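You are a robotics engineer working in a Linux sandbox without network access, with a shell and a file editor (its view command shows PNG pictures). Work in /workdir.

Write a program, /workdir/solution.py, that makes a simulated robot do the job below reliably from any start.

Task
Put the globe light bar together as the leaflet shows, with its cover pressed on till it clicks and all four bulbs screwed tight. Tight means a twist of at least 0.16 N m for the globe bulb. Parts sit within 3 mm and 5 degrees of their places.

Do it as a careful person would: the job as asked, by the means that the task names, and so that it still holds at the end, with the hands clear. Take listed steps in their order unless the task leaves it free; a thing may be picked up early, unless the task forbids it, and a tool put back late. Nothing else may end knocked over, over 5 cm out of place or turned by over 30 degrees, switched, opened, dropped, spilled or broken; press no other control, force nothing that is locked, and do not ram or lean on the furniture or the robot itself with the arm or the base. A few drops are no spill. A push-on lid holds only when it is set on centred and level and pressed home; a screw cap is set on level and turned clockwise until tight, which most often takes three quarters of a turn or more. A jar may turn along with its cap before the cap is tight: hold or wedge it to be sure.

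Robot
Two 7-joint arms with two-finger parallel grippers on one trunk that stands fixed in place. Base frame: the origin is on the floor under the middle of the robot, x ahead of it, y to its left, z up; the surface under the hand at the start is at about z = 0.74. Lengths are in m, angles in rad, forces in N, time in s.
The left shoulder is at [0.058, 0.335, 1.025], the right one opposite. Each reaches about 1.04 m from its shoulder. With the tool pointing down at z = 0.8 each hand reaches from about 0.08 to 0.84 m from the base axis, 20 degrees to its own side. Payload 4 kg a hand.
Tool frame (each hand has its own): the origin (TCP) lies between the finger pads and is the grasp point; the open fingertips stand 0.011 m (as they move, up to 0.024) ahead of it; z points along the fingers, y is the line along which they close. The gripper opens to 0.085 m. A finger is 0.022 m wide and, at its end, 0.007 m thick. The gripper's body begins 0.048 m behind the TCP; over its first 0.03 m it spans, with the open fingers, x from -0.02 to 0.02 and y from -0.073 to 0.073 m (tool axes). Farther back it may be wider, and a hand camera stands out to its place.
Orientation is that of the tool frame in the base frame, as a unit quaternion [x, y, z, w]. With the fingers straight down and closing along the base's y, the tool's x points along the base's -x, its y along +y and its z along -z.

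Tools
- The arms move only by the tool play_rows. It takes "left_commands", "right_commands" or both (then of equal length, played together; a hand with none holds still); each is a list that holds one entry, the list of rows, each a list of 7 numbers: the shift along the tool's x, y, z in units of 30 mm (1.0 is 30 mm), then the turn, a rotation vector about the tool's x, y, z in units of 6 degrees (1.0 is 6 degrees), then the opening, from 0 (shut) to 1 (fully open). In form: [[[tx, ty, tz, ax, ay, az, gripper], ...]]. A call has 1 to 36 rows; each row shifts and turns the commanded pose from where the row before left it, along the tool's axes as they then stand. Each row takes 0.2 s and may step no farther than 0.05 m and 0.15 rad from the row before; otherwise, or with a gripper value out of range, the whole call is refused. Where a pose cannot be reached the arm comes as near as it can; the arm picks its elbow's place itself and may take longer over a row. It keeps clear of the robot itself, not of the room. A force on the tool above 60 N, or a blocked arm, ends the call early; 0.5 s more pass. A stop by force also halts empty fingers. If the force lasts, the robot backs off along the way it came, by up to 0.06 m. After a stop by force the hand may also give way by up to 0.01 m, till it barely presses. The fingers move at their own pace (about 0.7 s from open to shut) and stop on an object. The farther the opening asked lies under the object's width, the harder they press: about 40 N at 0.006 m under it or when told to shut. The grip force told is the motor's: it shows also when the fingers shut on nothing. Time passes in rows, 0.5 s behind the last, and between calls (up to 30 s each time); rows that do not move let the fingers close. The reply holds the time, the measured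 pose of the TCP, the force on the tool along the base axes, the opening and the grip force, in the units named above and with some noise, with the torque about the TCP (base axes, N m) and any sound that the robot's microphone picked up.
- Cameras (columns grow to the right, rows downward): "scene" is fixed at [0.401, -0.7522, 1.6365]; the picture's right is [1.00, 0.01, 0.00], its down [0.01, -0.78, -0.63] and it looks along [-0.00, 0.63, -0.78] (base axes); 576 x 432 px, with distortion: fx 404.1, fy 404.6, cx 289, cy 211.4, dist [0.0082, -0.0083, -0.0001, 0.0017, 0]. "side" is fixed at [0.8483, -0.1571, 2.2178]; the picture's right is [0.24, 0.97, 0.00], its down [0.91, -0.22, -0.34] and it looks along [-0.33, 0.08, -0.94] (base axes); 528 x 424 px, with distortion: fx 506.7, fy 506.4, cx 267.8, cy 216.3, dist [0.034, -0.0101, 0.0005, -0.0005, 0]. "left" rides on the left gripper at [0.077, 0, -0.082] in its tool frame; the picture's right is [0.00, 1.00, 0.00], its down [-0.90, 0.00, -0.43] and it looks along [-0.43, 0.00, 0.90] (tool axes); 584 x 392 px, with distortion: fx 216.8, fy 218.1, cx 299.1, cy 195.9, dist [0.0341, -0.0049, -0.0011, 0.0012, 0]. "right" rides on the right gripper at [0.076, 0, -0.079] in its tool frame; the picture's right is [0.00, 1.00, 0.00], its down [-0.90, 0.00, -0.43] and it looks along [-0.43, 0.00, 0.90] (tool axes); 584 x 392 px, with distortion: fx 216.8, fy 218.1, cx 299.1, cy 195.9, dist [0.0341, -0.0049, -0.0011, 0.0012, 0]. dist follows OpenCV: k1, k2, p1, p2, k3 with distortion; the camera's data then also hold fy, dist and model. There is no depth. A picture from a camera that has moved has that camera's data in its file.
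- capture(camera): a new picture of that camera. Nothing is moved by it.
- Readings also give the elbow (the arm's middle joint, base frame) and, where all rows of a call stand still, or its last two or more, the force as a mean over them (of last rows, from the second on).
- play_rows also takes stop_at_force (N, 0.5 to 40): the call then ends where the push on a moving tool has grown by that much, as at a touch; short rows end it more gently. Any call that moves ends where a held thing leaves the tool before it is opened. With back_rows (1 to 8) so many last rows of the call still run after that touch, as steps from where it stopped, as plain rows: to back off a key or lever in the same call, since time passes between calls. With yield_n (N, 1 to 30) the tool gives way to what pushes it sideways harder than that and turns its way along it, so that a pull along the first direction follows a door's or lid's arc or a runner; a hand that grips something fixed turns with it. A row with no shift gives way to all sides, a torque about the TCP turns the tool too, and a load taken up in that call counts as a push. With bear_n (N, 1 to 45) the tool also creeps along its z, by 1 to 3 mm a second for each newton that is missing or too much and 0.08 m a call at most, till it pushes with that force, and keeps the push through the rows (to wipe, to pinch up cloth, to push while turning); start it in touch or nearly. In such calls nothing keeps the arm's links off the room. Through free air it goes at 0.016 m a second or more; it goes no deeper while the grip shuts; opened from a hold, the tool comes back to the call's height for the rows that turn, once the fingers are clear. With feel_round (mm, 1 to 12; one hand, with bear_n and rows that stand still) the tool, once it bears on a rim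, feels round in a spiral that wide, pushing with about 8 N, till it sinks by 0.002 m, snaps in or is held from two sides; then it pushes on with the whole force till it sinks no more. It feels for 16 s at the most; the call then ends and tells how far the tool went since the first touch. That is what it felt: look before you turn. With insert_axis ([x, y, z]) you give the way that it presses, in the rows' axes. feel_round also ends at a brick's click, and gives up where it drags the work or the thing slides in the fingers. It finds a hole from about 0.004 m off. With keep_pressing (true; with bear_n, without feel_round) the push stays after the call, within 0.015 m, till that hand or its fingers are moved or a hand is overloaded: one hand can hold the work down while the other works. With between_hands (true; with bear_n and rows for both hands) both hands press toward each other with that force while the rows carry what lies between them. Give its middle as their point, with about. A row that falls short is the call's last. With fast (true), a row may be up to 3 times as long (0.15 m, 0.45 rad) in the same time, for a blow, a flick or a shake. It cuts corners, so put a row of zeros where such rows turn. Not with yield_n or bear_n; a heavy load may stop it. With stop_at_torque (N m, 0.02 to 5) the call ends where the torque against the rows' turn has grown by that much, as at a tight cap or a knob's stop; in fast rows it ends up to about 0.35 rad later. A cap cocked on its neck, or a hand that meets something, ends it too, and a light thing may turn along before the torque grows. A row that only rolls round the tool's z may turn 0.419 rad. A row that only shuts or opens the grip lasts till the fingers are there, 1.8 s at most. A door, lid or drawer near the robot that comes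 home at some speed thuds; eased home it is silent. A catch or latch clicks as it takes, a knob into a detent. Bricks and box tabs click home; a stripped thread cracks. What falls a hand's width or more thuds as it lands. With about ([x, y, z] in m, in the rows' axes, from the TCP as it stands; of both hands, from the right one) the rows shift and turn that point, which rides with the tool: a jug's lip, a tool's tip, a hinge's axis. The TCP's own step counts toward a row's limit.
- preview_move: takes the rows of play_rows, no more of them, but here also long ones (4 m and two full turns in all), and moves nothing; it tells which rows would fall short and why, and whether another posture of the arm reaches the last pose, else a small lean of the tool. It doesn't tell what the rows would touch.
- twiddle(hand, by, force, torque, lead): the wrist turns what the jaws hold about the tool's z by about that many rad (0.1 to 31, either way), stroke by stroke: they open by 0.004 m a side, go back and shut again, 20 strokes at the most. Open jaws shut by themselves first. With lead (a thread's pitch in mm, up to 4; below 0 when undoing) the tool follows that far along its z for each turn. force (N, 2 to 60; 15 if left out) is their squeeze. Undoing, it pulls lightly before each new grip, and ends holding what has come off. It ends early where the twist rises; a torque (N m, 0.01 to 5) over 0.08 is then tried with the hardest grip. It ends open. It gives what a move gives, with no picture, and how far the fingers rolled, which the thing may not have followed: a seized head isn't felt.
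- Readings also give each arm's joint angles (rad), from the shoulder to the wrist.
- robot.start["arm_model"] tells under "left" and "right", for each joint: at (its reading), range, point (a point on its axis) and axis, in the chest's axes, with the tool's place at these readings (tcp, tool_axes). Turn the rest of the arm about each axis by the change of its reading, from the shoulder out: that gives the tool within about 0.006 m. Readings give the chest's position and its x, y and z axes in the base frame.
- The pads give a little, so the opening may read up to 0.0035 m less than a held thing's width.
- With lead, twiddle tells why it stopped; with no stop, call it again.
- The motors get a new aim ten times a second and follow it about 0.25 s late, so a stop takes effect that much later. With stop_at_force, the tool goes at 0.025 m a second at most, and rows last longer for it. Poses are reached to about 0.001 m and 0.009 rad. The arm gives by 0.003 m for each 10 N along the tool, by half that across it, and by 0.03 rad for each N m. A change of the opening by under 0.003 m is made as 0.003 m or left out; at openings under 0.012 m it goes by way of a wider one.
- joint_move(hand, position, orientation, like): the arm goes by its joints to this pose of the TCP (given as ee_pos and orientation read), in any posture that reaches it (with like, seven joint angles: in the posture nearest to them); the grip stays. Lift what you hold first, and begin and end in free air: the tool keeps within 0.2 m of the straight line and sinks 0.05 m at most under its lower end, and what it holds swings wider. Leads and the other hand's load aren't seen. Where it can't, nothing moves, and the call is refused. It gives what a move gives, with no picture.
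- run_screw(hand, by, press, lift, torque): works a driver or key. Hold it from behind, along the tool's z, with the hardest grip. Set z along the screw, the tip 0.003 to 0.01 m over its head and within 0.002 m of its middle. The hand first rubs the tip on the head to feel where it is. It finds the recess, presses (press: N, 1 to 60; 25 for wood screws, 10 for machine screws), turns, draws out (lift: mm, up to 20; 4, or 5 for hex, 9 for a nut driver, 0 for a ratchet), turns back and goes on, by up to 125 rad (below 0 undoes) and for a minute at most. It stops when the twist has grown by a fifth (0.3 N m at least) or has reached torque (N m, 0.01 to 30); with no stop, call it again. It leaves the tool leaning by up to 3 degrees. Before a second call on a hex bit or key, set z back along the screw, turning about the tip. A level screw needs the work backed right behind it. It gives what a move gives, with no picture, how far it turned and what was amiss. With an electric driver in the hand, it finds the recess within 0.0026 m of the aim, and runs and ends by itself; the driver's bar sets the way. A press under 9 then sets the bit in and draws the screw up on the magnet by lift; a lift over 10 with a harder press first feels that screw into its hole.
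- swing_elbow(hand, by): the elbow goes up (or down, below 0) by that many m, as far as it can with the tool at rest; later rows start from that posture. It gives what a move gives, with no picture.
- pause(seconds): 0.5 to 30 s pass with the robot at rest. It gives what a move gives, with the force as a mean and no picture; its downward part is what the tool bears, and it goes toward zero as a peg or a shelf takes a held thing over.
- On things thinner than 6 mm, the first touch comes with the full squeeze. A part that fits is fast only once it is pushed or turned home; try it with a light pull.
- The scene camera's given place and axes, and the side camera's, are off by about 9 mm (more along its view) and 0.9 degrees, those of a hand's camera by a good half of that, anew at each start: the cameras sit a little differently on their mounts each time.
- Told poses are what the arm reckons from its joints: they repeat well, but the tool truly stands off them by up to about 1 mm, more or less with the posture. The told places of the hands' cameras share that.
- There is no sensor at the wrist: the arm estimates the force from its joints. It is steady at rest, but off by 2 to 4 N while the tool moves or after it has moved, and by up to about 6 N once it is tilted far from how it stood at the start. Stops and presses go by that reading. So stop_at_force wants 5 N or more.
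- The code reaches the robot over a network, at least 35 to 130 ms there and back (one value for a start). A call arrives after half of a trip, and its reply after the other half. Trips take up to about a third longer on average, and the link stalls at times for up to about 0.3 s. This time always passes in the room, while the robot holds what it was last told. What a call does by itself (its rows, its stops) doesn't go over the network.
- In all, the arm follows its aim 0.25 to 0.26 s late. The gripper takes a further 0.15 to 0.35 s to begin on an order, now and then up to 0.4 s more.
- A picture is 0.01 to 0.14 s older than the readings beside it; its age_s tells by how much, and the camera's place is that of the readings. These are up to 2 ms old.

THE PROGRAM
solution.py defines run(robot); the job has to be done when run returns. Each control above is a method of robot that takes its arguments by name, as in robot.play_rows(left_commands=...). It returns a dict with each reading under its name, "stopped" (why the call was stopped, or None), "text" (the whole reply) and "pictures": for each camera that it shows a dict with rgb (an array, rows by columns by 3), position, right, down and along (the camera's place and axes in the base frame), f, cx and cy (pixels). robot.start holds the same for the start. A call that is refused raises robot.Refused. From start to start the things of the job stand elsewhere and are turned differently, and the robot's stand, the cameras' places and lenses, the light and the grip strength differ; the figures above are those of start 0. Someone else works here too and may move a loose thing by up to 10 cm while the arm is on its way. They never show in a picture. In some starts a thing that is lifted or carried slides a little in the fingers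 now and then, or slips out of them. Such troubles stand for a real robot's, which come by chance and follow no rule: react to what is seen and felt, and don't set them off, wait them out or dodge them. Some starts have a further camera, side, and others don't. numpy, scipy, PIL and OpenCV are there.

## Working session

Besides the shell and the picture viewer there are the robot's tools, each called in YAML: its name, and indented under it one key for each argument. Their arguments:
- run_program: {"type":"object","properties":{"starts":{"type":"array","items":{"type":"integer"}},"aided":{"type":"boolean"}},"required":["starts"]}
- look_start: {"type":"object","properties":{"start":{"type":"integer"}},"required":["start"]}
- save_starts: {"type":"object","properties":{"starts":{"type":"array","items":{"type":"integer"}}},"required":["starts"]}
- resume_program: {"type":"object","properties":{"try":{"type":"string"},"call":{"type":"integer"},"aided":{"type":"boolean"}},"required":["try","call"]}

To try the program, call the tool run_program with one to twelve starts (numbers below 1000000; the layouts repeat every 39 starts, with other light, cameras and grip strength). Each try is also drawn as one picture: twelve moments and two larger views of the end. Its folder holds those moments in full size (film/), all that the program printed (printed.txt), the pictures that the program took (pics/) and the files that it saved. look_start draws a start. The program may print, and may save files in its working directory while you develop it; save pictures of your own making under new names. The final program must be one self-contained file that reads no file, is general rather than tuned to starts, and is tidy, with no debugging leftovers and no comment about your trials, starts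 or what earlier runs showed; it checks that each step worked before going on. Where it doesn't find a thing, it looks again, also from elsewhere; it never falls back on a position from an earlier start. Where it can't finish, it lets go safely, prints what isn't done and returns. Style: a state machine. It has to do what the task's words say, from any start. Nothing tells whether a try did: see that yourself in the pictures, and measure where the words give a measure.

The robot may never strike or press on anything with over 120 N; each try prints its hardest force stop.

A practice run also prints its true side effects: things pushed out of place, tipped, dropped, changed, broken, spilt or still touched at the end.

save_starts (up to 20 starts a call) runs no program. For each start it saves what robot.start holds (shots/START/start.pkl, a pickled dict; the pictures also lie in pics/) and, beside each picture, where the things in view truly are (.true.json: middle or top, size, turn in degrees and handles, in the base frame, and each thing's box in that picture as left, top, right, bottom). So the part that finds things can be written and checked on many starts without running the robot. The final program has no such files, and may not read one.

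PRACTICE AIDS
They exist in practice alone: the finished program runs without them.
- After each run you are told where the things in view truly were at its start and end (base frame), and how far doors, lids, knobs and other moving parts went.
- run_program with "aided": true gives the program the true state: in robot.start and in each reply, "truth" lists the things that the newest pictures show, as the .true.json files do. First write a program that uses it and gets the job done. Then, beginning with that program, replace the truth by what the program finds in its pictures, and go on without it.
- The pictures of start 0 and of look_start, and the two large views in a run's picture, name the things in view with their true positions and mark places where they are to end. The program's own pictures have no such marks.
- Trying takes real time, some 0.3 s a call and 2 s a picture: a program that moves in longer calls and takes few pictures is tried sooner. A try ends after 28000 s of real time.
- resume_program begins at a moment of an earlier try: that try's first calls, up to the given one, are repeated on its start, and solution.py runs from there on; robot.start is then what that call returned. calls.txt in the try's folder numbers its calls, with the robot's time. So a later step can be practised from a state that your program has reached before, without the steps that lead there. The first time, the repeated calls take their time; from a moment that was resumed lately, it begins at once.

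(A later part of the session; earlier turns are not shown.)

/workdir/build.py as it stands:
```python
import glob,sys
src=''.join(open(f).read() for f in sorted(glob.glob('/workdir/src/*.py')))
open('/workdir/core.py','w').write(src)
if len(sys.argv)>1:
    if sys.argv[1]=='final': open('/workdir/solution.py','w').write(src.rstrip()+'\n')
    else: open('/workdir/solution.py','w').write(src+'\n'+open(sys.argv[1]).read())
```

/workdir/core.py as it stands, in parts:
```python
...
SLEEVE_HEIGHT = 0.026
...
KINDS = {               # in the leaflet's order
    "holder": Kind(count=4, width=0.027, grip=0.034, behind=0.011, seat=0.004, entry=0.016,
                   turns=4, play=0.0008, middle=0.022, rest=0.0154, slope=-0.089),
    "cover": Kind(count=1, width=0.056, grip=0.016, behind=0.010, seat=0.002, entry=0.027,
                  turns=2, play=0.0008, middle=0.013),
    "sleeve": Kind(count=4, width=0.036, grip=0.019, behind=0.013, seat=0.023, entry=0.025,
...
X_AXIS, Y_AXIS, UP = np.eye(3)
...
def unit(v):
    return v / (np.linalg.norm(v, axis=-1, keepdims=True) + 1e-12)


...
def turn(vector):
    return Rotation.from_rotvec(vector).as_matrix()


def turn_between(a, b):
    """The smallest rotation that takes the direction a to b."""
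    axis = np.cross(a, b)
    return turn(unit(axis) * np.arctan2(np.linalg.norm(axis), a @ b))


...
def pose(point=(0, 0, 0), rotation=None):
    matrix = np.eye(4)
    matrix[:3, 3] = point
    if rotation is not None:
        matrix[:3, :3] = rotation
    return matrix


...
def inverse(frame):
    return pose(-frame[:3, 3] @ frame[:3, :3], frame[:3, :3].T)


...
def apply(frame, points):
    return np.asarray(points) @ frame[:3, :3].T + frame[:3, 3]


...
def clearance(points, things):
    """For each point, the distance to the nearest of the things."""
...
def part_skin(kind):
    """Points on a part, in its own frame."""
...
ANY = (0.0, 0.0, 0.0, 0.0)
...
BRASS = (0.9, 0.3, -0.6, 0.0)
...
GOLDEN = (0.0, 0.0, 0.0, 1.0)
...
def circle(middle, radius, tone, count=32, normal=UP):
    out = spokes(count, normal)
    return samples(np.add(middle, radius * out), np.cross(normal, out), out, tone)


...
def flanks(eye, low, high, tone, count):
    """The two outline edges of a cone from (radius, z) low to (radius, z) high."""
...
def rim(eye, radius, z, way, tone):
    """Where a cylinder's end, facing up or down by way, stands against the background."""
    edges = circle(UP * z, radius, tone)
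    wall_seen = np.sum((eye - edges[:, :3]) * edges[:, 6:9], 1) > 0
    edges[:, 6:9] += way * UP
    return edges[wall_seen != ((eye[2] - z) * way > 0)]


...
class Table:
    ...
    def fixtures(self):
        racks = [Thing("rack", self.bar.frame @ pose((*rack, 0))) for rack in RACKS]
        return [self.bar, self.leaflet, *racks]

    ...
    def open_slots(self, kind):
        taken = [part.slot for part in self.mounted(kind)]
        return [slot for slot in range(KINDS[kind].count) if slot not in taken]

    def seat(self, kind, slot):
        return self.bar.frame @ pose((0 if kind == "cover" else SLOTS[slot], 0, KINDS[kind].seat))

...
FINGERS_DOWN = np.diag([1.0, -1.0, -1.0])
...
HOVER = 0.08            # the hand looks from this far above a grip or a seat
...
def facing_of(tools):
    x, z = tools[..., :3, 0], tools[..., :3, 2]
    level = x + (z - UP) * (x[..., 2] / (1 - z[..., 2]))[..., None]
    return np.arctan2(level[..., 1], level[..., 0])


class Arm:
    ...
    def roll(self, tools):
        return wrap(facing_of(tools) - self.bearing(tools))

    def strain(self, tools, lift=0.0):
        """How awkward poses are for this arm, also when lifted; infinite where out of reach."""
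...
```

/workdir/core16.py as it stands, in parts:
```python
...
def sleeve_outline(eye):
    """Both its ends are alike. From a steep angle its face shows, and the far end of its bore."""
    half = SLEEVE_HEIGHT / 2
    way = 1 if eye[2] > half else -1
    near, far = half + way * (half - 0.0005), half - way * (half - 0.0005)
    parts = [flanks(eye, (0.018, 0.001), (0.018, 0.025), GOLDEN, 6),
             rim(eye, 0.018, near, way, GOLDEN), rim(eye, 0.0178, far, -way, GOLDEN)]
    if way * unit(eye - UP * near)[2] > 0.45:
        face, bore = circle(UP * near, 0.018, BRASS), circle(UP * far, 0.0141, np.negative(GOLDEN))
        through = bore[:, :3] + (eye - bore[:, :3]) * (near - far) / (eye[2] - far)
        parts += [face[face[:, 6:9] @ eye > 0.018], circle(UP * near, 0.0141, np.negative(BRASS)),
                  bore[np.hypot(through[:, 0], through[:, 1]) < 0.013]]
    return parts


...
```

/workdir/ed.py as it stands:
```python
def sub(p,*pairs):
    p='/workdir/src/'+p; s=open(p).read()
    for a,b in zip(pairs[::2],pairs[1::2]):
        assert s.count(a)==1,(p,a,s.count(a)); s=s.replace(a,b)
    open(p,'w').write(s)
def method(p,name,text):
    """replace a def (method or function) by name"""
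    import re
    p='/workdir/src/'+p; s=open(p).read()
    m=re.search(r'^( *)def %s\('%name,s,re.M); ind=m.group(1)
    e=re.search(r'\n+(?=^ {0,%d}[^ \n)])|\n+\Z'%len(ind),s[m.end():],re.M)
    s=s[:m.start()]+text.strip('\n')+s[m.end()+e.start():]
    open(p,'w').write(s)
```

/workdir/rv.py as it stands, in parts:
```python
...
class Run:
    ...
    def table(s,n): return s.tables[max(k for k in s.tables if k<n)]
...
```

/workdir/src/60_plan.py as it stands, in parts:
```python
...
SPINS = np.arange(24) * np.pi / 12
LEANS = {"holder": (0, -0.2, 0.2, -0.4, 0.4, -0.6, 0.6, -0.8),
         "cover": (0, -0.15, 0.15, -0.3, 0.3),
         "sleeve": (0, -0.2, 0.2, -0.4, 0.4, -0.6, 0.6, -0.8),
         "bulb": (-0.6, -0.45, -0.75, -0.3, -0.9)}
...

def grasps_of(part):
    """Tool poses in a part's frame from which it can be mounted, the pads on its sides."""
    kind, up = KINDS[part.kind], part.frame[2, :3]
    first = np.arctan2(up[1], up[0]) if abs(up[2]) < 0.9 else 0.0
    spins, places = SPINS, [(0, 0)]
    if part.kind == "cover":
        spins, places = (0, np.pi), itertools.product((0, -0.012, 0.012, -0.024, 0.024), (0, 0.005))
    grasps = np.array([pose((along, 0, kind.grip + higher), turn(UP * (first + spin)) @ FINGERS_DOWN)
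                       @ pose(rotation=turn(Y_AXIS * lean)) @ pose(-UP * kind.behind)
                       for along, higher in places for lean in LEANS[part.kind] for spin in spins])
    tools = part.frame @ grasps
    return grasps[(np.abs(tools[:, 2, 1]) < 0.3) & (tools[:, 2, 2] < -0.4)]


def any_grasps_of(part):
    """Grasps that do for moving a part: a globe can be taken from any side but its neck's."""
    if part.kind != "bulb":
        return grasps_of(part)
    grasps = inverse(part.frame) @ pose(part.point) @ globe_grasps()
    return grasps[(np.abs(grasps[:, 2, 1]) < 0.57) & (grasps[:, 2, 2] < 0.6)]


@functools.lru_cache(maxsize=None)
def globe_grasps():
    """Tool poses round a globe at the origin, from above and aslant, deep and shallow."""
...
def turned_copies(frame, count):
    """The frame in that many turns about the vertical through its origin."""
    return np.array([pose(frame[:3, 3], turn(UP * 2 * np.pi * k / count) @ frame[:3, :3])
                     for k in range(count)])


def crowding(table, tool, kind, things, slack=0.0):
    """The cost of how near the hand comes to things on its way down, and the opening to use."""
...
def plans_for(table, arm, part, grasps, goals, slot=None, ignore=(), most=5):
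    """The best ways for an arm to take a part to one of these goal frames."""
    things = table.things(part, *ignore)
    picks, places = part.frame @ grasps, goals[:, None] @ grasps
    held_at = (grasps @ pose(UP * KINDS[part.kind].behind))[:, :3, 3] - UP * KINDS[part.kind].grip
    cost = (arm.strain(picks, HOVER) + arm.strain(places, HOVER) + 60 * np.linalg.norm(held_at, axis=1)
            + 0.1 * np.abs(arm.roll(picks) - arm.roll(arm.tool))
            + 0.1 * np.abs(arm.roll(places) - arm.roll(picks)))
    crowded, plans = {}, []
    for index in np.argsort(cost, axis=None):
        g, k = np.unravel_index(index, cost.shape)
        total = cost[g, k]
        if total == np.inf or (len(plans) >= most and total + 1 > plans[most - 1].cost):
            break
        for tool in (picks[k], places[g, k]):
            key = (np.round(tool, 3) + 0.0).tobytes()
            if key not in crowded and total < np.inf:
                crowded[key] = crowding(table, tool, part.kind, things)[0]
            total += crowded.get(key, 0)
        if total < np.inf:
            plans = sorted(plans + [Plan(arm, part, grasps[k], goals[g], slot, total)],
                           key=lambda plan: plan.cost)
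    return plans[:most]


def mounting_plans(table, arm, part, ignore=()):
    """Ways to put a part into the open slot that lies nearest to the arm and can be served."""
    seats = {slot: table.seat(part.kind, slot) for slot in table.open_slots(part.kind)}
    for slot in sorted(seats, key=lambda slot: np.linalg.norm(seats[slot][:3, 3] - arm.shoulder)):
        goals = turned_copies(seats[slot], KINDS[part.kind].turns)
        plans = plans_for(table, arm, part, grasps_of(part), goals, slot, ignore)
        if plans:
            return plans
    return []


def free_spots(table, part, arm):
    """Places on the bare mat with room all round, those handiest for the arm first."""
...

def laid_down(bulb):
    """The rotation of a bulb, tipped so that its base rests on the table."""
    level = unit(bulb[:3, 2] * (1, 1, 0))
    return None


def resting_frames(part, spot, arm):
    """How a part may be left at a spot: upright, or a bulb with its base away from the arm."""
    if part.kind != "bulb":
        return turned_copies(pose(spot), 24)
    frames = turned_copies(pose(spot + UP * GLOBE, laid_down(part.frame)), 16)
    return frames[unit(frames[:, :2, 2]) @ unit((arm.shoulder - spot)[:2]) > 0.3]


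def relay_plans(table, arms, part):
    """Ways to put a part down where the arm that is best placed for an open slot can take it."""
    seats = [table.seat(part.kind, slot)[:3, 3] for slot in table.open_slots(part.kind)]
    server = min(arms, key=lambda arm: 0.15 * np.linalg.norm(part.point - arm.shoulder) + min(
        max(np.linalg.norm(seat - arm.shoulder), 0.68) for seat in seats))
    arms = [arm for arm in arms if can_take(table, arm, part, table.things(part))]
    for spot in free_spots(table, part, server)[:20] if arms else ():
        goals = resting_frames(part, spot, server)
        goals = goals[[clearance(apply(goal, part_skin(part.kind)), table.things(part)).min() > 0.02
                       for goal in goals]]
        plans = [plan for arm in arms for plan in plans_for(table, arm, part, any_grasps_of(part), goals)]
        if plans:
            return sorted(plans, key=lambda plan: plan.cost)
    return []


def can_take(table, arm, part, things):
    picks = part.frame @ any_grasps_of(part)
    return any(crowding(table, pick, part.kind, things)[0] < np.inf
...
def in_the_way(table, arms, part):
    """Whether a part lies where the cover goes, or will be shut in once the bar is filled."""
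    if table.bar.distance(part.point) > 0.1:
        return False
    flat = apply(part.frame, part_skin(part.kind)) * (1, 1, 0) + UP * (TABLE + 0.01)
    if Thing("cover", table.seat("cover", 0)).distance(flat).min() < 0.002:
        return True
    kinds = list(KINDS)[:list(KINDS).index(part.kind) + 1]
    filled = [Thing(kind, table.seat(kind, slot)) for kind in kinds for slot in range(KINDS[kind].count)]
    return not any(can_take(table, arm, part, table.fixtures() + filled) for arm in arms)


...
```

```bash
cd /workdir && cat x_close.py | cut -c1-220 | head -60; cat t_top.py; diff <(cat src_016/20_fit.py) src/20_fit.py | head -120
```

```text
TH=[('bar', [[-0.0008123696955188628, 0.9999996700232271, 2.985799673949162e-06, 0.6371811998862641], [-0.9999996644411202, -0.0008123700065850926, 0.00010570061483811148, 4.913062626056238e-05], [0.00010570300553346448,
M={'left': [[0.9999331762809519, -0.0045060176239955065, 0.010646068657439134, -0.003196127883295433], [0.004589107706492149, 0.9999591016638554, -0.007793272103131476, 0.0017516660834919107], [-0.01061051662949926, 0.00
def run(robot):
    j=Job(robot); th=[Thing(k,np.array(f),slot=s) for k,f,s in TH]
    t=j.table=Table(th[0].frame,th[1].frame); t.parts=th[4:]
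    t.low,t.high=np.array([-.7,-.22]),np.array([.7,.49]); t.to_clutter=np.ones(t.bare.shape)
    for a in j.arms: a.mount=np.array(M[a.side])
    j.use(j.arms[0]); a=j.arm
    s=Thing('sleeve',lying_frame('sleeve',(.745,-.148),np.radians(-146))); t.parts.append(s)
    for az in (-146,-100,-56,-10,34,80,124,170):
      for tilt in (0.45,0.0):
        az_=np.radians(az); out=np.array([np.cos(az_),np.sin(az_),0]); d=out*np.sin(tilt)-UP*np.cos(tilt)
        tool=aimed(s.middle-0.05*d,d,az_+np.pi) if 0 else aimed(s.middle+UP*.045,-UP if not tilt else unit(-out*np.sin(tilt)-UP*np.cos(tilt)),az_)
        if a.strain(tool)==np.inf or t.hand_room([tool],FULL_GAP,t.things())<.008: print(az,tilt,'skip'); continue
        try: j.travel(tool)
        except Hindered as e: print(az,tilt,e); continue
        v=a.look(); c=v.project(s.middle).astype(int); print(az,tilt,c)
        im=np.clip(v.image,0,255).astype(np.uint8)[max(0,c[1]-55):c[1]+55,c[0]-55:c[0]+55,::-1]
        cv2.imwrite('c_%d_%d.png'%(az+200,tilt*100),im)
from rv import *
import time
ims=[];lab=[]
def table_at(r,n):
    th=r.things(n); t=Table(th[0].frame,th[1].frame); t.parts=th[4:]
    for k in list(r.looks)[:14]: t.map_mat(r.view(k))
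    return t
if __name__=='__main__':
  for d,n0,name,kind in (('016_start4',129,'porcelain lampholder','holder'),('016_start11',234,'brass sleeve','sleeve')):
    r=Run(d); t=table_at(r,n0+6); base=list(t.parts); c=0; res=[]
    for n in sorted(r.looks):
        if n<n0: continue
        T=r.extra[n]; T=T['things'] if isinstance(T,dict) else T
        L=[x for x in T if x['name']==name and x['tilt']>30]
        v=r.view(n); t.parts=[Thing(p.kind,p.frame,.3,p.slot) for p in base]; t0=time.time(); k0=len(t.parts); t.scan(v,[kind]); dt=time.time()-t0
        P=[p for p in t.parts if p.toppled]
        if L: p=np.array(L[0]['centre'])
        vis=bool(L) and v.shows(p[None],t.fixtures())[0]
        good=[q for q in P if np.linalg.norm(q.middle-p)<.006]
        if vis or P: res.append('%d d%.2f %s'%(n,np.linalg.norm(v.eye-p),['%.1f az%.0f'%(1e3*np.linalg.norm(q.middle-p),np.degrees(np.arctan2(q.frame[1,2],q.frame[0,2]))) for q in P]))
        for q in P:
            if q not in good or c<4: ims.append(crop(v,q.middle,.05,200,[Trace(kind,q.frame,v,(),3).pixels])); lab.append('%d'%n); c+=1
    print(d,'%.1fs'%dt,'; '.join(res))
  mont(ims[:20],5,'v/m2.png',1,lab)
2,3c2,3
< # An edge sample is a row of point, tangent, outward direction and tone. The
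< # tone weighs the colours so that the inside reads higher; ANY takes either side.
---
> # An edge sample is a row of point, tangent, outward direction and tone. The tone weighs
> # red, green, blue and a golden hue so that the inside reads higher; ANY takes either side.
5,10c5,12
< ANY = (0.0, 0.0, 0.0)
< PALE = (0.7, -0.4, 0.7)
< BRASS = (0.9, 0.3, -0.6)
< NOT_BLUE = (0.0, 0.0, -1.0)
< YELLOW = (0.5, 0.5, -1.0)
< COPPER = (1.0, -0.3, -0.7)
---
> ANY = (0.0, 0.0, 0.0, 0.0)
> PALE = (0.7, -0.4, 0.7, 0.0)
> BRASS = (0.9, 0.3, -0.6, 0.0)
> NOT_BLUE = (0.0, 0.0, -1.0, 0.0)
> YELLOW = (0.5, 0.5, -1.0, 0.0)
> COPPER = (1.0, -0.3, -0.7, 0.0)
> GOLDEN = (0.0, 0.0, 0.0, 1.0)
> NO_EDGES = np.zeros((0, 13))
14c16
<     return np.hstack([np.broadcast_to(part, points.shape)
---
>     return np.hstack([np.broadcast_to(part, (len(points), np.shape(part)[-1]))
49c51
<         return np.zeros((0, 12))
---
>         return NO_EDGES
55a58,65
> def rim(eye, radius, z, way, tone):
>     """Where a cylinder's end, facing up or down by way, stands against the background."""
>     edges = circle(UP * z, radius, tone)
>     wall_seen = np.sum((eye - edges[:, :3]) * edges[:, 6:9], 1) > 0
>     edges[:, 6:9] += way * UP
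>     return edges[wall_seen != ((eye[2] - z) * way > 0)]
> 
> 
58c68
<     edges = [np.zeros((0, 12))]
---
>     edges = [NO_EDGES]
66a77,97
> def holder_outline(eye):
>     parts = [flanks(eye, (0.0135, 0.02), (0.0135, 0.043), PALE, 5),
>              box_outline(eye, UP * 0.008, np.array([0.0157, 0.0157, 0.0077]), PALE, 8)]
>     if unit(eye - UP * HOLDER_HEIGHT)[2] > 0.3:
>         return parts + [outline("socket", eye)]
>     return parts + [rim(eye, 0.0135, HOLDER_HEIGHT, 1, PALE)]
> 
> 
> def sleeve_outline(eye):
>     """Both its ends are alike. From a steep angle its face shows, and the far end of its bore."""
>     way, near, far = (1, SLEEVE_HEIGHT, 0.0) if eye[2] > SLEEVE_HEIGHT / 2 else (-1, 0.0, SLEEVE_HEIGHT)
>     parts = [flanks(eye, (0.0177, 0.001), (0.0177, 0.025), GOLDEN, 6),
>              rim(eye, 0.0177, near, way, GOLDEN), rim(eye, 0.0173, far, -way, GOLDEN)]
>     if way * unit(eye - UP * near)[2] > 0.6:
>         face, bore = circle(UP * near, 0.0178, BRASS), circle(UP * far, 0.0146, np.negative(GOLDEN))
>         through = bore[:, :3] + (eye - bore[:, :3]) * (near - far) / (eye[2] - far)
>         parts += [face[face[:, 6:9] @ eye > 0.018], bore[np.hypot(through[:, 0], through[:, 1]) < 0.013],
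>                   circle(UP * (near - way * 0.0006), 0.0142, np.negative(BRASS))]
>     return parts
> 
> 
69c100,102
<     if kind in ("holder", "socket"):
---
>     if kind == "holder":
>         parts = holder_outline(eye)
>     elif kind == "socket":
72,74d104
<         if kind == "holder":
<             parts += [flanks(eye, (0.0135, 0.02), (0.0135, 0.043), PALE, 5),
<                       box_outline(eye, UP * 0.008, np.array([0.0157, 0.0157, 0.0077]), PALE, 8)]
76,79c106
<         rim = circle(UP * (SLEEVE_HEIGHT - 0.0008), 0.0141, np.negative(BRASS))
<         foot = circle(UP * 0.0005, 0.0178, ANY)
<         parts = [rim, circle(UP * (SLEEVE_HEIGHT - 0.0003), 0.018, BRASS), foot[foot[:, 6:9] @ eye > 0.02],
<                  flanks(eye, (0.018, 0.001), (0.018, 0.024), ANY, 4)]
---
>         parts = sleeve_outline(eye)
113c140
<         solids = [Thing(kind, frame), *others] if kind in EXTENT else others
---
>         solids = [Thing(kind, frame), *others] if kind in EXTENT and kind != "sleeve" else others
115a143,144
>         if kind in KINDS and Thing(kind, frame).distance(view.tool[:3, 3]) < 0.015:
>             tone = 0 * tone     # in the hand's shadow a part may be darker than what is behind it
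124c153
<         colours = sum(read(view.image, across + k * tangent[:, None], cv2.INTER_CUBIC)
---
>         colours = sum(read(view.layers, across + k * tangent[:, None], cv2.INTER_CUBIC)
128c157
<                             np.linalg.norm(fall, axis=2) / 1.7)
---
>                             np.linalg.norm(fall[..., :3], axis=2) / 1.7)
```

```bash
cd /workdir && cat t_h2.py | head -40; python3 - <<'E'
from ed import *
method('20_fit.py','sleeve_outline','''
def sleeve_outline(eye):
    """Both its ends are alike. From a steep angle its face shows, and the far end of its bore."""
    way, near, far = (1, SLEEVE_HEIGHT, 0.0) if eye[2] > SLEEVE_HEIGHT / 2 else (-1, 0.0, SLEEVE_HEIGHT)
    if way * unit(eye - UP * near)[2] < 0.6:
        return [flanks(eye, (0.0177, 0.001), (0.0177, 0.025), GOLDEN, 6),
                rim(eye, 0.0177, near, way, GOLDEN), rim(eye, 0.0173, far, -way, GOLDEN)]
    bore = circle(UP * far, 0.0146, np.negative(GOLDEN))
    through = bore[:, :3] + (eye - bore[:, :3]) * (near - far) / (eye[2] - far)
    return [flanks(eye, (0.0177, 0.001), (0.0177, 0.025), ANY, 5), rim(eye, 0.0175, far, -way, ANY),
            circle(UP * near, 0.0178, BRASS), circle(UP * (near - way * 0.0006), 0.0142, np.negative(BRASS)),
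            bore[np.hypot(through[:, 0], through[:, 1]) < 0.013]]
''')
E
python3 build.py; cp core.py c_a.py; sed 's/bore\[np.hypot(through\[:, 0\], through\[:, 1\]) < 0.013\]\]/NO_EDGES]/' core.py > c_b.py; time python3 t_up.py sleeve core_old c_a c_b
```

```text
from t_hand import *
def prof(d,n,f,v):
    pass
for name,M in (('old',core16),('new',core)):
  for kind in sys.argv[1:]:
    rng=np.random.default_rng(1); E=[]
    for d,n,k,f,c,tilt in C:
        if k!=kind: continue
        v=view(d,n); pivot=v.tool@pose(UP*KINDS[k].behind); spin={"holder": 0.03, "cover": 0.006, "sleeve": 0.0, "bulb": 0.03}[k]
        a=M.fit(k,f,[v],(0.001,0.0007,0.0004,0.004,0.008,spin),pivot=pivot)
        an=rng.uniform(0,2*np.pi); g=pivot@twist(np.array([.005*np.cos(an),0,.005*np.sin(an),0,rng.uniform(-.05,.05),0]))@inverse(pivot)@f
        b0=M.fit(k,g,[v],(0.001,0.0007,0.0004,0.004,0.008,spin),pivot=pivot)
        b=M.fit(k,g,[v],(0.004,0.0007,0.004,0.01,0.06,2*spin),pivot=pivot)
        b1=M.fit(k,f,[v],(0.004,0.0007,0.004,0.01,0.06,2*spin),pivot=pivot)
        mid=UP*{'holder':.022,'cover':.0105,'sleeve':.013,'bulb':-.0135}[k]; tip=UP*-.052*(k=='bulb')
        rot=Rotation.from_matrix(pivot[:3,:3].T@b1.frame[:3,:3]@f[:3,:3].T@pivot[:3,:3]).as_rotvec(degrees=True)
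        E.append((a.quality,b1.quality-a.quality,b.quality-b0.quality,b.quality,1e3*np.linalg.norm((apply(b.frame,tip)-apply(a.frame,tip))[:2]),1e3*np.linalg.norm(apply(a.frame,mid)-c),1e3*np.linalg.norm(apply(b.frame,mid)-c),np.degrees(tilt_of(a.frame))-tilt,np.degrees(tilt_of(b.frame))-tilt,rot[1],*(1e3*local(pivot,b1.frame[:3,3]-f[:3,3]+pivot[:3,3]))[::2]))
    E=np.array(E); print(kind,name,len(E))
    for j,t in enumerate(('q firm','gain unslid','gain slid','q slid','tip diff','firm-truth','slid-truth','tilt err firm','tilt err slid','pitch','dx','dz')): print('   %-15s'%t,np.percentile(E[:,j],[0,5,25,50,75,95,100]).round(2))
core_old 0.2 39 q [0.66 0.7  0.76 0.78 0.81] err [1.  1.7 2.4 3. ]
core_old 0.5 61 q [0.66 0.71 0.76 0.79 0.81] err [1.2 1.9 2.6 3.3]
c_a 0.2 39 q [0.61 0.65 0.71 0.75 0.78] err [1.  1.7 2.3 2.8]
c_a 0.5 61 q [0.5  0.59 0.72 0.75 0.79] err [1.2 1.9 2.9 3.4]
c_b 0.2 39 q [0.69 0.71 0.77 0.82 0.83] err [1.  1.7 2.2 2.8]
c_b 0.5 61 q [0.5  0.62 0.75 0.8  0.83] err [1.2 1.9 2.9 3.4]
real	0m12.196s
user	0m11.010s
sys	0m1.265s
```

```bash
cd /workdir && python3 t_h2.py sleeve | tail -13; cp c_b.py core.py; python3 t_h2.py sleeve | tail -13;  sed -i 's/near)\[2\] < 0.6:/near)[2] < 0.45:/' c_b.py;  python3 t_up.py sleeve c_b;  cp c_b.py core.py; python3 t_h2.py sleeve | tail -13
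```

```text
sleeve new 80
   q firm          [0.36 0.62 0.72 0.76 0.8  0.84 0.89]
   gain unslid     [-0.    0.    0.02  0.03  0.04  0.1   0.38]
   gain slid       [0.17 0.2  0.28 0.43 0.54 0.62 0.66]
   q slid          [0.61 0.68 0.75 0.78 0.82 0.85 0.89]
   tip diff        [0.01 0.08 0.19 0.41 0.6  1.22 2.12]
   firm-truth      [0.15 0.37 0.75 1.13 1.91 3.13 4.78]
   slid-truth      [0.09 0.37 0.77 1.19 1.94 2.86 4.32]
   tilt err firm   [-4.73 -0.97  0.08  0.16  0.25  0.44  0.65]
   tilt err slid   [-1.29 -0.51  0.44  0.7   0.98  1.31  1.57]
   pitch           [-1.64 -1.26 -0.93 -0.74 -0.59  0.03  3.32]
   dx              [-4.31 -2.03 -0.47 -0.24 -0.06  0.26  0.36]
   dz              [-0.65 -0.35 -0.03  0.21  0.35  1.11  1.88]
sleeve new 80
   q firm          [0.34 0.51 0.75 0.79 0.82 0.85 0.89]
   gain unslid     [-0.02  0.    0.    0.01  0.02  0.05  0.36]
   gain slid       [0.02 0.16 0.26 0.4  0.53 0.6  0.66]
   q slid          [0.47 0.63 0.75 0.8  0.83 0.86 0.89]
   tip diff        [0.01 0.04 0.12 0.31 0.5  1.8  3.04]
   firm-truth      [0.15 0.38 0.72 1.09 1.87 3.1  5.45]
   slid-truth      [0.24 0.37 0.73 1.18 1.98 3.89 5.85]
   tilt err firm   [-4.68 -0.95  0.06  0.13  0.22  0.4   0.58]
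   tilt err slid   [-2.84 -0.54  0.21  0.38  0.69  1.83  3.62]
   pitch           [-1.18 -0.95 -0.55 -0.38 -0.22  0.34  3.33]
   dx              [-4.14 -0.96 -0.22 -0.03  0.11  0.45  0.64]
   dz              [-0.58 -0.35 -0.05  0.16  0.31  0.8   1.81]
c_b 0.2 39 q [0.69 0.71 0.77 0.82 0.83] err [1.  1.7 2.2 2.8]
c_b 0.5 61 q [0.59 0.66 0.75 0.8  0.83] err [1.3 1.8 2.6 3.2]
sleeve new 80
   q firm          [0.34 0.51 0.75 0.79 0.82 0.85 0.89]
   gain unslid     [-0.02  0.    0.    0.01  0.02  0.05  0.36]
   gain slid       [0.02 0.16 0.26 0.4  0.53 0.6  0.66]
   q slid          [0.47 0.63 0.75 0.8  0.83 0.86 0.89]
   tip diff        [0.01 0.04 0.12 0.31 0.5  1.8  3.04]
   firm-truth      [0.15 0.38 0.72 1.09 1.87 3.1  5.45]
   slid-truth      [0.24 0.37 0.73 1.18 1.98 3.89 5.85]
   tilt err firm   [-4.68 -0.95  0.06  0.13  0.22  0.4   0.58]
   tilt err slid   [-2.84 -0.54  0.21  0.38  0.69  1.83  3.62]
   pitch           [-1.18 -0.95 -0.55 -0.38 -0.22  0.34  3.33]
   dx              [-4.14 -0.96 -0.22 -0.03  0.11  0.45  0.64]
   dz              [-0.58 -0.35 -0.05  0.16  0.31  0.8   1.81]
```

```bash
cd /workdir && sed -i 's/near)\[2\] < 0.6:/near)[2] < 0.45:/' src/20_fit.py && python3 build.py && ls runs | tr '\n' ' '; echo; grep -h "not in the fingers\|left the\|leaves" runs/*/printed.txt | sort | uniq -c | head; grep -l "not in the fingers\|left the\|leaves" runs/*/printed.txt | tr '\n' ' '; python3 brief.py $(ls runs | grep ^016) | cut -c1-700
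```

```text
003_start4 004_start0 005_start0 006_start0 007_start0 008_start0 009_start0 010_start0 011_start0 012_start0 013_start0 014_start1 015_start2 015_start3 015_start5 015_start7 016_start10 016_start11 016_start12 016_start13 016_start14 016_start15 016_start3 016_start4 016_start5 016_start6 016_start8 016_start9 017_start9 018_start11 
      1 carry: stopped in row 4 (right hand): the held thing left the tool; the commanded pose is now the measured one
      1 carry: stopped in row 5 (left hand): the held thing left the tool; the commanded pose is now the measured one
      1 carry: stopped in row 8 (left hand): the held thing left the tool; the commanded pose is now the measured one
runs/015_start2/printed.txt runs/016_start11/printed.txt runs/016_start4/printed.txt ## 016_start10 Done. / calls 373 real 1095
y-90.0 y-90.1 |#35 Rh3^vv |#59 Rh2^v |#81 Lh0^v |#101 Lh1^vv |#127 Rc0^v [press#147] SNAP32 |#154 Rs3^v |#173 Rs2^v |#195 Ls0^v |#216 Rs1^v |#236 Rb3^v t15 t4! |#263 Lb0 [look_round#267] |#273 Lb0^v t17 t2! |#299 Lb1^v t14 t5! |#329 Rb>^ |#346 Rb2^v t18 t1! [finish#372]
## 016_start11 carry: stopped in row 5 (left hand): the held thing left the tool; the commanded pose is now the measured one / Not done: 1 sleeve(s) not mounted; 4 bulb(s) not mounted / calls 429 real 966
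y-89.9 y-90.0 |#32 Rb>^ |#49 Rh3^v |#68 Rh2^vv |#94 Rh1^v |#115 Lh0^v |#136 Lc0^v [press#156] SNAP32 |#164 Rs3^ ERR(1.3,2.5,-0.4) v |#184 Rs2^ ERR(2.3,1.0,-0.2) v |#206 Ls0^v |#226 Ls1^ STOP#234 [recover#234] [look_round#235] [search#240] [search#264] [search#288] [search#311] [search#334] [search#358] [search#381] [search#404] [search#428] [finish#428]
## 016_start12 survey: the arm fell short / survey: the arm fell short / survey: the arm fell short / survey: the arm fell short / survey: the arm fell short / survey: the arm fell short / survey: the arm fell short / survey: the arm fell short / survey: the arm fell short / survey: the arm fell short / survey: the arm fell short / survey: the arm fell short / survey: the arm fell short / survey: the arm fell sh
y-89.8 y-89.9 y-89.9 y-89.9 y-89.8 y-89.9 y-90.0 y-89.9 y-89.9 y-89.9 y-89.9 y-89.9 y-90.0 y-89.9 y-89.9 y-90.0 y-89.9 y-90.0 y-89.9 y-89.9 y-89.9 y-89.9 y-90.0 y-89.9 y-90.0 [recover#18] [recover#37] [recover#56] [recover#75] [recover#94] [recover#113] [recover#132] [recover#151] [recover#170] [recover#189] [recover#208] [recover#227] [recover#246] [recover#265] [recover#284] [recover#303] [recover#322] [recover#341] [recover#360] [recover#379] [recover#398] [recover#417] [recover#436] [recover#455] [recover#474] [finish#475]
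## 016_start13 Done. / calls 569 real 1293
y-89.9 y-89.9 |#32 Lh0^v |#52 Lh1^v |#72 Rh3^v |#91 Rh2^v |#112 Rc0^v [press#132] SNAP32 |#139 Rs3^v |#160 Rs2^ ERR(-0.1,2.7,-0.6) v |#182 Ls0 [look_round#186] |#192 Ls0^v |#211 Ls1^v |#230 Lb0^v t17 t2! |#259 Rb3^v t17 t2! |#288 Rb>^ |#305 Rb2^v t17 t2! |#333 Lb> [look_round#337] |#343 Lb> [look_round#347] |#353 Lb> [look_round#357] |#363 Lb> [look_round#367] |#373 Lb> [look_round#377] |#383 Lb> [look_round#387] |#393 Lb> [look_round#397] |#403 Lb> [look_round#407] |#413 Lb> [look_round#417] |#423 Lb> [look_round#427] |#433 Lb> [look_round#437] |#443 Lb> [look_round#447] |#453 Lb> [look_round#457] |#463 Lb> [look_round#467] |#473 Lb> [look_round#477] |#483 Lb> [look_round#487] |#493 Lb> [lo
## 016_start14 Done. / calls 364 real 1094
y-89.9 y-90.0 |#31 Lh0^v |#53 Rh3^ ERR(1.3,2.4,0.5) v |#72 Rh2^v |#91 Rh1^vv |#116 Rc0^vvv [press#145] SNAP32 |#152 Rs3^ ERR(2.2,2.3,-0.4) v |#174 Ls0^v |#195 Ls1^v |#216 Rs2^ ERR(2.5,2.3,-0.5) S0.00 v |#236 Rb3^v t15 t4! |#264 Rb2 |#269 Lb0^v t14 t5! |#297 Lb1 [look_round#301] |#307 Lb1^v t17 t2! |#335 Rb2^v t18 t1! [finish#363]
## 016_start15 Not done: 2 bulb(s) not mounted / calls 560 real 1160
y-89.8 y-89.9 |#32 Lh0^v |#53 Lh1^v |#75 Rh3^v |#95 Rh2^v |#116 Rc0^vvvvvv [press#162] SNAP32 |#169 Rs3^v |#188 Rs2^v |#209 Rs1^v |#230 Rs0^v |#251 Rb3^v t18 t1! |#278 Rb2^v t15 t4! |#310 Lb0 [look_round#314] |#320 Lb0 [look_round#324] |#330 Lb0 [look_round#334] |#340 Lb0 [look_round#344] |#350 Lb0 [look_round#354] |#360 Lb0 [look_round#364] |#370 Lb0 [look_round#374] |#380 Lb0 [look_round#384] |#390 Lb0 [look_round#394] |#400 Lb0 [look_round#404] |#410 Lb0 [look_round#414] |#420 Lb0 [look_round#424] |#430 Lb0 [look_round#434] |#440 Lb0 [look_round#444] |#450 Lb0 [look_round#454] |#460 Lb0 [look_round#464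] |#470 Lb0 [look_round#474] |#480 Lb0 [look_round#484] |#490 Lb0 [look_round#494] |#500
## 016_start3 Not done: 1 bulb(s) not mounted / calls 935 real 1736
y-135.0 |#17 Rh3^v |#38 Rh2 [look_round#42] |#48 Rh2^vv |#74 Rh1^v |#94 Rh0^vv |#120 Rc0^v [press#138] SNAP32 |#145 Rs3^v |#164 Rs2^v |#183 Rs1^ ERR(-2.8,-0.5,-2.6) ERR(-3.3,2.6,-3.6) vvv ERR(-2.9,2.4,-4.0) vvv ERR(-3.5,2.6,-4.0) vv |#234 Rs0^ S0.00 v |#255 Rb3^v t14 t4! |#285 Rb2^v t18 t1! |#314 Rb> |#318 Rb> |#322 Rb> |#326 Rb> |#330 Rb> |#334 Rb> |#338 Rb>^ |#355 Rb1^v t18 t1! |#385 Rb> |#389 Rb> |#393 Rb> |#397 Rb> |#401 Rb> |#405 Rb> |#409 Rb> |#413 Rb> |#417 Rb> |#421 Rb> |#425 Rb> |#429 Rb> |#433 Rb> |#437 Rb> |#441 Rb> [search#444] |#457 Rb> |#461 Rb> |#465 Rb> |#469 Rb> |#473 Rb> |#477 Rb> |#481 Rb> |#485 Rb> |#489 Rb> |#493 Rb> |#497 Rb> [look_round#499] [search#504] |#527 Rb> |#53
## 016_start4 carry: stopped in row 4 (right hand): the held thing left the tool; the commanded pose is now the measured one / Not done: 1 holder(s) not mounted; 1 cover(s) not mounted; 4 sleeve(s) not mounted; 4 bulb(s) not mounted / calls 326 real 791
y-89.9 y-89.9 |#33 Lh0^vvvv |#68 Lh1^v |#90 Rh3 [look_round#94] |#100 Rh3^v |#121 Rh2^ STOP#129 [recover#129] [look_round#130] [search#135] [search#158] [search#181] [search#204] [search#227] [search#253] [search#276] [search#299] [search#325] [finish#325]
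## 016_start5 Done. / calls 396 real 1108
y-90.0 y-90.0 |#33 Lb>^ |#50 Lb>^ |#67 Lh0^v |#86 Lh1^v |#106 Lh2^v |#127 Lh3^v |#146 Lc0^v [press#166] SNAP20 |#172 Ls0^v |#193 Ls1^v |#212 Ls2^v |#233 Ls3^ S0.00 v |#254 Rb3^vvv t14 t5! |#292 Lb0^v t14 t5! |#320 Lb1^v t17 t1! |#349 Rb>^ |#366 Rb2^v t18 t1! [finish#395]
## 016_start6 Done. / calls 433 real 1228
y-90.0 y-90.0 |#32 Lh0^v |#53 Lh1^v |#74 Rh3^vvvvvvvvvv [search#139] |#150 Rh2^v |#171 Rc0^v [press#191] SNAP32 |#199 Ls0^v |#218 Ls1^v |#237 Ls2^v |#257 Rs3^v |#279 Lb0 [look_round#283] |#289 Lb0 [look_round#293] |#299 Lb0^v t17 t2! |#329 Lb1^v t14 t4! |#358 Rb3^v t18 t1! |#388 Lb>^ |#405 Lb2^v t14 t5! [finish#432]
## 016_start8 Done. / calls 428 real 1190
y-89.9 y-89.8 |#32 Rb>^ |#49 Rh3^vv |#72 Rh2^v |#92 Lh0^vvv |#123 Lh1^vvvv |#161 Lc0^vvv [press#190] SNAP32 |#197 Ls0^v |#216 Ls1^v |#237 Ls2^v |#257 Rs3^v |#277 Rb3^v t17 t2! |#306 Lb0^v t14 t5! |#334 Lb>^ |#351 Lb1^v t17 t2! |#381 Rb>^ |#398 Rb2^v t14 t5! [finish#427]
## 016_start9 finish: the arm fell short / Done. / calls 351 real 1095
y-90.1 y-90.0 |#31 Lh0^v |#50 Lh1^v |#71 Rh3^v |#92 Rh2^v |#112 Rc0^vvvv [press#147] SNAP20 |#153 Rs3^v |#172 Rs2^v |#192 Ls0^v |#212 Ls1^v |#234 Rb3^v t18 t1! |#261 Rb2^v t18 t1! |#287 Rb1^v t17 t1! |#317 Lb0 |#321 Lb0^v t15 t4! [finish#350]
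```

```bash
cd /workdir && python3 - <<'E'
from ed import *
P='60_plan.py'
method(P,'grasps_of','''
def grasps_of(part, leans=None):
    """Tool poses in a part's frame from which it can be mounted, the pads on its sides."""
    kind, up = KINDS[part.kind], part.frame[2, :3]
    first = np.arctan2(up[1], up[0]) if abs(up[2]) < 0.9 else 0.0
    spins, places = SPINS, [np.zeros(3)]
    if part.kind == "cover":
        spins = (0, np.pi)
        places = [(x, 0, z) for x in (0, -0.012, 0.012, -0.024, 0.024) for z in (0, 0.005)]
    elif part.toppled:
        spins, places = (0, np.pi), [up * higher + UP * 0.002 for higher in (0.003, 0.0055, 0.007)]
    grasps = np.array([pose(UP * kind.grip + place, turn(UP * (first + spin)) @ FINGERS_DOWN)
                       @ pose(rotation=turn(Y_AXIS * lean)) @ pose(-UP * kind.behind)
                       for place in places for lean in leans or LEANS[part.kind] for spin in spins])
    tools = part.frame @ grasps
    return grasps[(np.abs(tools[:, 2, 1]) < 0.3) & (tools[:, 2, 2] < -0.4)]
''')
method(P,'any_grasps_of','''
def any_grasps_of(part):
    """Grasps that do for moving a part: a globe can be taken from any side but its neck's."""
    if part.toppled:
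        return grasps_of(part, (-0.6, -0.8, -1.2, 1.2, -1.57, 1.57))
    if part.kind != "bulb":
        return grasps_of(part)
    grasps = inverse(part.frame) @ pose(part.point) @ globe_grasps()
    return grasps[(np.abs(grasps[:, 2, 1]) < 0.57) & (grasps[:, 2, 2] < 0.6)]
''')
method(P,'laid_down','''
def lying_frames(part, spot, count):
    """Frames for a part laid on its side at a spot, with the same side up as now."""
    rotation, slope = part.frame[:3, :3], KINDS[part.kind].slope
    axis = unit(rotation[:, 2] * (1, 1, 0)) * np.cos(slope) + UP * np.sin(slope)
    middle = pose(spot + UP * KINDS[part.kind].rest, turn_between(rotation[:, 2], axis) @ rotation)
    return turned_copies(middle, count) @ pose(-UP * KINDS[part.kind].middle)
''')
method(P,'resting_frames','''
def resting_frames(part, spot, arm, lying):
    """How a part may be left at a spot: upright, or on its side with its top toward the arm."""
    if not lying:
        return turned_copies(pose(spot), 24)
    frames = lying_frames(part, spot, 16)
    return frames[unit(frames[:, :2, 2]) @ unit((arm.shoulder - spot)[:2]) > 0.3 + 0.5 * part.toppled]
''')
method(P,'relay_plans','''
def relay_plans(table, arms, part):
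    """Ways to put a part down where the arm that is best placed for an open slot can take it."""
    seats = [table.seat(part.kind, slot)[:3, 3] for slot in table.open_slots(part.kind)]
    server = min(arms, key=lambda arm: 0.15 * np.linalg.norm(part.point - arm.shoulder) + min(
        max(np.linalg.norm(seat - arm.shoulder), 0.68) for seat in seats))
    things = table.things(part)
    for lying in (False, True) if part.toppled else (part.kind == "bulb",):
        grasps = any_grasps_of(part) if lying else grasps_of(part)
        able = [arm for arm in arms if can_take(table, arm, part, grasps, things)]
        for spot in free_spots(table, part, server)[:20] if able else ():
            goals = resting_frames(part, spot, server, lying)
            goals = goals[[clearance(apply(goal, part_skin(part.kind)), things).min() > 0.02 for goal in goals]]
            plans = [plan for arm in able for plan in plans_for(table, arm, part, grasps, goals)]
            if plans:
                return sorted(plans, key=lambda plan: plan.cost)
    return []
''')
method(P,'can_take','''
def can_take(table, arm, part, grasps, things):
    picks = part.frame @ grasps
    return any(crowding(table, pick, part.kind, things)[0] < np.inf
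               for pick in picks[arm.strain(picks, HOVER) < np.inf])
''')
sub(P,'return not any(can_take(table, arm, part, table.fixtures() + filled) for arm in arms)',
 'return not any(can_take(table, arm, part, any_grasps_of(part), table.fixtures() + filled) for arm in arms)',
 '''    """Ways to put a part into the open slot that lies nearest to the arm and can be served."""
''','''    """Ways to put a part into the open slot that lies nearest to the arm and can be served."""
    if part.kind == "holder" and part.toppled:
        return []       # it has to be stood up first, to be gripped true
''',
'''            + 0.1 * np.abs(arm.roll(places) - arm.roll(picks)))
''','''            + 0.1 * np.abs(arm.roll(places) - arm.roll(picks))
            + min(part.failures, 2) * np.sin(facing_of(picks) + 2.4 * part.failures))   # try other sides
''')
E
cat t_plan.py
```

```text
from t_maps import *
from tab import things
import time,sys
B=pickle.load(open('bars.pkl','rb'))
NAME={'holder':'lampholder','sleeve':'sleeve','bulb':'globe bulb','cover':'cover'}
BU=pickle.load(open('bulbs.pkl','rb'))
class R:
    class Refused(Exception): pass
rng=np.random.default_rng(1)
for s in map(int,sys.argv[1:]) if len(sys.argv)>1 else range(39):
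    r=R(); r.start=pickle.load(open(f'shots/{s}/start.pkl','rb')); job=Job(r)
    F,K,L=B[s]; T=job.table=Table(F,L)
    for a in job.arms: a.mount=np.eye(4); a.tool=a.home
    if s==3: job.arms[1].mount=None
    for t in things(s):
        for k,n in NAME.items():
            if n in t['name']:
                c=np.array(t['centre']); y=np.radians(t['yaw'])
                if k=='bulb': f=min(BU[s],key=lambda f:np.linalg.norm(f[:3,3]-c))
                else: f=flat_pose(*c[:2],TABLE,y)
                T.parts.append(Thing(k,f))
    for v in views(s).values(): T.map_mat(v)
    t0=time.time(); out=[]; n=len(T.parts)
    for it in range(30):
        kind=next((k for k in KINDS if T.open_slots(k) and T.loose(k)),None)
        if kind is None: break
        plan=None
        for plans in job.options(kind,[a for a in job.arms if a.mount is not None]):
            for p in plans:
                try:
                    route(T,p.arm,p.arm.tool,raised(p.pick,HOVER)); route(T,p.arm,raised(p.pick,HOVER),raised(p.place,HOVER),p); plan=p; break
                except Hindered: out.append('H')
            if plan: break
        if plan is None: out.append('STUCK '+kind+str([local(F,p.point)[:2].round(2).tolist() for p in T.loose(kind)])); break
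        out.append(f"{plan.arm.side[0]}{plan.part.kind[0].upper()}{'*' if plan.slot is None else ''}{plan.cost:.0f}")
        plan.arm.tool=raised(plan.place,HOVER); job.arm=plan.arm; plan.part.frame=plan.goal; plan.part.slot=plan.slot
        if plan.part.kind=='bulb' and plan.slot is not None:
            plan.part.frame=raised(plan.goal,-.008); tl=np.array([aimed(plan.goal[:3,3]+UP*.007,-UP,f) for f in SPINS])
            if min(a.strain(tl).min() for a in job.arms)==np.inf: out.append('NOTWIST')
        elif plan.part.kind=='bulb':
            plan.part.frame=bulb_frame(plan.goal[:3,3],-unit(plan.goal[:3,2]*(1,1,0))*.934-UP*.358)
        plan.part.failures+=.7
        for a in job.arms:
            if a is not plan.arm: a.tool=a.home
    print(s,n,'%.0fs'%(time.time()-t0),' '.join(out))
    if 'STUCK' in out[-1] and len(sys.argv)>1:
        part=T.loose(kind)[0]; print('  base dir in bar frame',(-part.frame[:3,2]@F[:3,:3]).round(2),'at',local(F,part.point).round(3),'leaf',local(L,part.point).round(3),'open',T.open_slots(kind),'inway',in_the_way(T,job.arms,part))
        for a in job.arms:
            P=part.frame@any_grasps_of(part); st=a.strain(P,HOVER); P=P[st<9]
            if not len(P): continue
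            r=[T.hand_room([p],.056,T.things(part)) for p in P]; p=P[np.argmax(r)]
            print('  ',a.side,len(P),'best room %.1f'%(max(r)*1e3),'facing',np.degrees(facing_of(p)).round(),'z',p[:3,2].round(2),{t.kind+str(t.slot):round(1000*T.hand_room([p],.056,[t])) for t in T.things(part) if T.hand_room([p],.056,[t])<min(.003,T.hand_room([p],.056,[]))},'none %.1f'%(1e3*T.hand_room([p],.056,[])),can_take(T,a,part,T.things(part)))
```

```bash
cd /workdir && grep -n "joint_move\|like" runs/017_start9/*.py runs/017_start9/printed.txt x_*.py 2>/dev/null | cut -c1-260 | head; tail -5 runs/016_start9/log.txt | cut -c1-300; grep -n "fell\|short" runs/016_start12/log.txt | head -3 | cut -c1-400; sed -n 20,32p runs/016_start12/log.txt | cut -c1-250
```

```text
runs/017_start9/solution.py:8:            r=robot.joint_move(hand='left',position=[0.36,0.38,z],orientation=list(map(float,q)),like=[*J[:4],0,1.3,2.0]); print(r['text']); break
      fit tighten bulb q0.83 n48 d -0.1 0.2 -4.7 r [-0. -0.  0.]
== choose #350 real 1092
   loose: 
== finish #350 real 1092
   #351 l play32 t912 3.2s 399.6 325.5 1039.3 f-72 t0 F [1.2, -1.2, 1.8] gap 71.2 J [-2.171, -2.049, 3.061]  left hand out of reach, approached as far as the arm can: row 26 (row 26: joint 6, 7 at its end (1 is at the shoulder); short by 0.01 m and 0.105 rad) 
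27:   #18 l play14 t39 2.1s 598.8 209.6 1038.7 f-157 t0 F [-0.1, -0.2, 0.3] gap 85.3 J [-1.278, 2.054, -3.063]  left hand out of reach, approached as far as the arm can: row 8 (row 8: joint 6, 7 at its end (1 is at the shoulder); short by 0.012 m and 0.017 rad) 
56:   #37 l play14 t79 1.2s 599.0 210.2 1037.6 f-158 t0 F [0.4, 0.5, -0.1] gap 85.3 J [-1.269, 2.051, -3.063]  left hand out of reach, approached as far as the arm can: row 8 (row 8: joint 6, 7 at its end (1 is at the shoulder); short by 0.011 m and 0.017 rad) 
85:   #56 l play13 t118 3.1s 599.8 209.9 1038.4 f-157 t0 F [0.3, 1.0, 0.0] gap 85.3 J [-1.274, 2.053, -3.065]  left hand out of reach, approached as far as the arm can: row 8 (row 8: joint 6, 7 at its end (1 is at the shoulder); short by 0.012 m and 0.017 rad) 
   CAL ('4.8 3.6 -4.1', '4.9 0.3 1.9', '637.0 100.7 740.0 y-89.8 t0.0')
   #12 r play10 t24 2.5s 736.7 -204.4 998.1 f-90 t6 F [0.0, 1.1, -0.6] gap 85.3 J [-0.272, 1.62, -1.669]   
   #13 capture right
   #14 r play36 t32 8.1s 596.3 -200.5 999.7 f173 t1 F [2.0, -0.1, -0.9] gap 85.3 J [0.379, 1.415, 2.532]   
   #15 r play2 t33 1.8s 593.3 -200.2 1000.0 f-179 t0 F [1.1, 0.8, 0.3] gap 85.3 J [0.398, 1.429, 2.644]   
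   #16 capture right
   #17 r play13 t37 2.2s 358.8 -380.6 1039.5 f114 t0 F [-0.1, 0.1, 0.4] gap 85.3 J [0.007, 1.257, 2.162]   
   #18 l play14 t39 2.1s 598.8 209.6 1038.7 f-157 t0 F [-0.1, -0.2, 0.3] gap 85.3 J [-1.278, 2.054, -3.063]  left hand out of reach, approached as far as the arm can: row 8 (row 8: joint 6, 7 at its end (1 is at the shoulder); short by 0.012 m and 0.
== recover #18 real 48
   #19 l play2 t40 1.6s 599.8 210.2 1038.9 f-157 t0 F [0.2, -0.2, 0.4] gap 85.3 J [-1.279, 2.051, -3.061]   
== locate #19 real 50
      fit locate leaflet q0.47 n285 d 10.3 1.5 0.0 r [0. 0. 1.]
== survey #19 real 50
```

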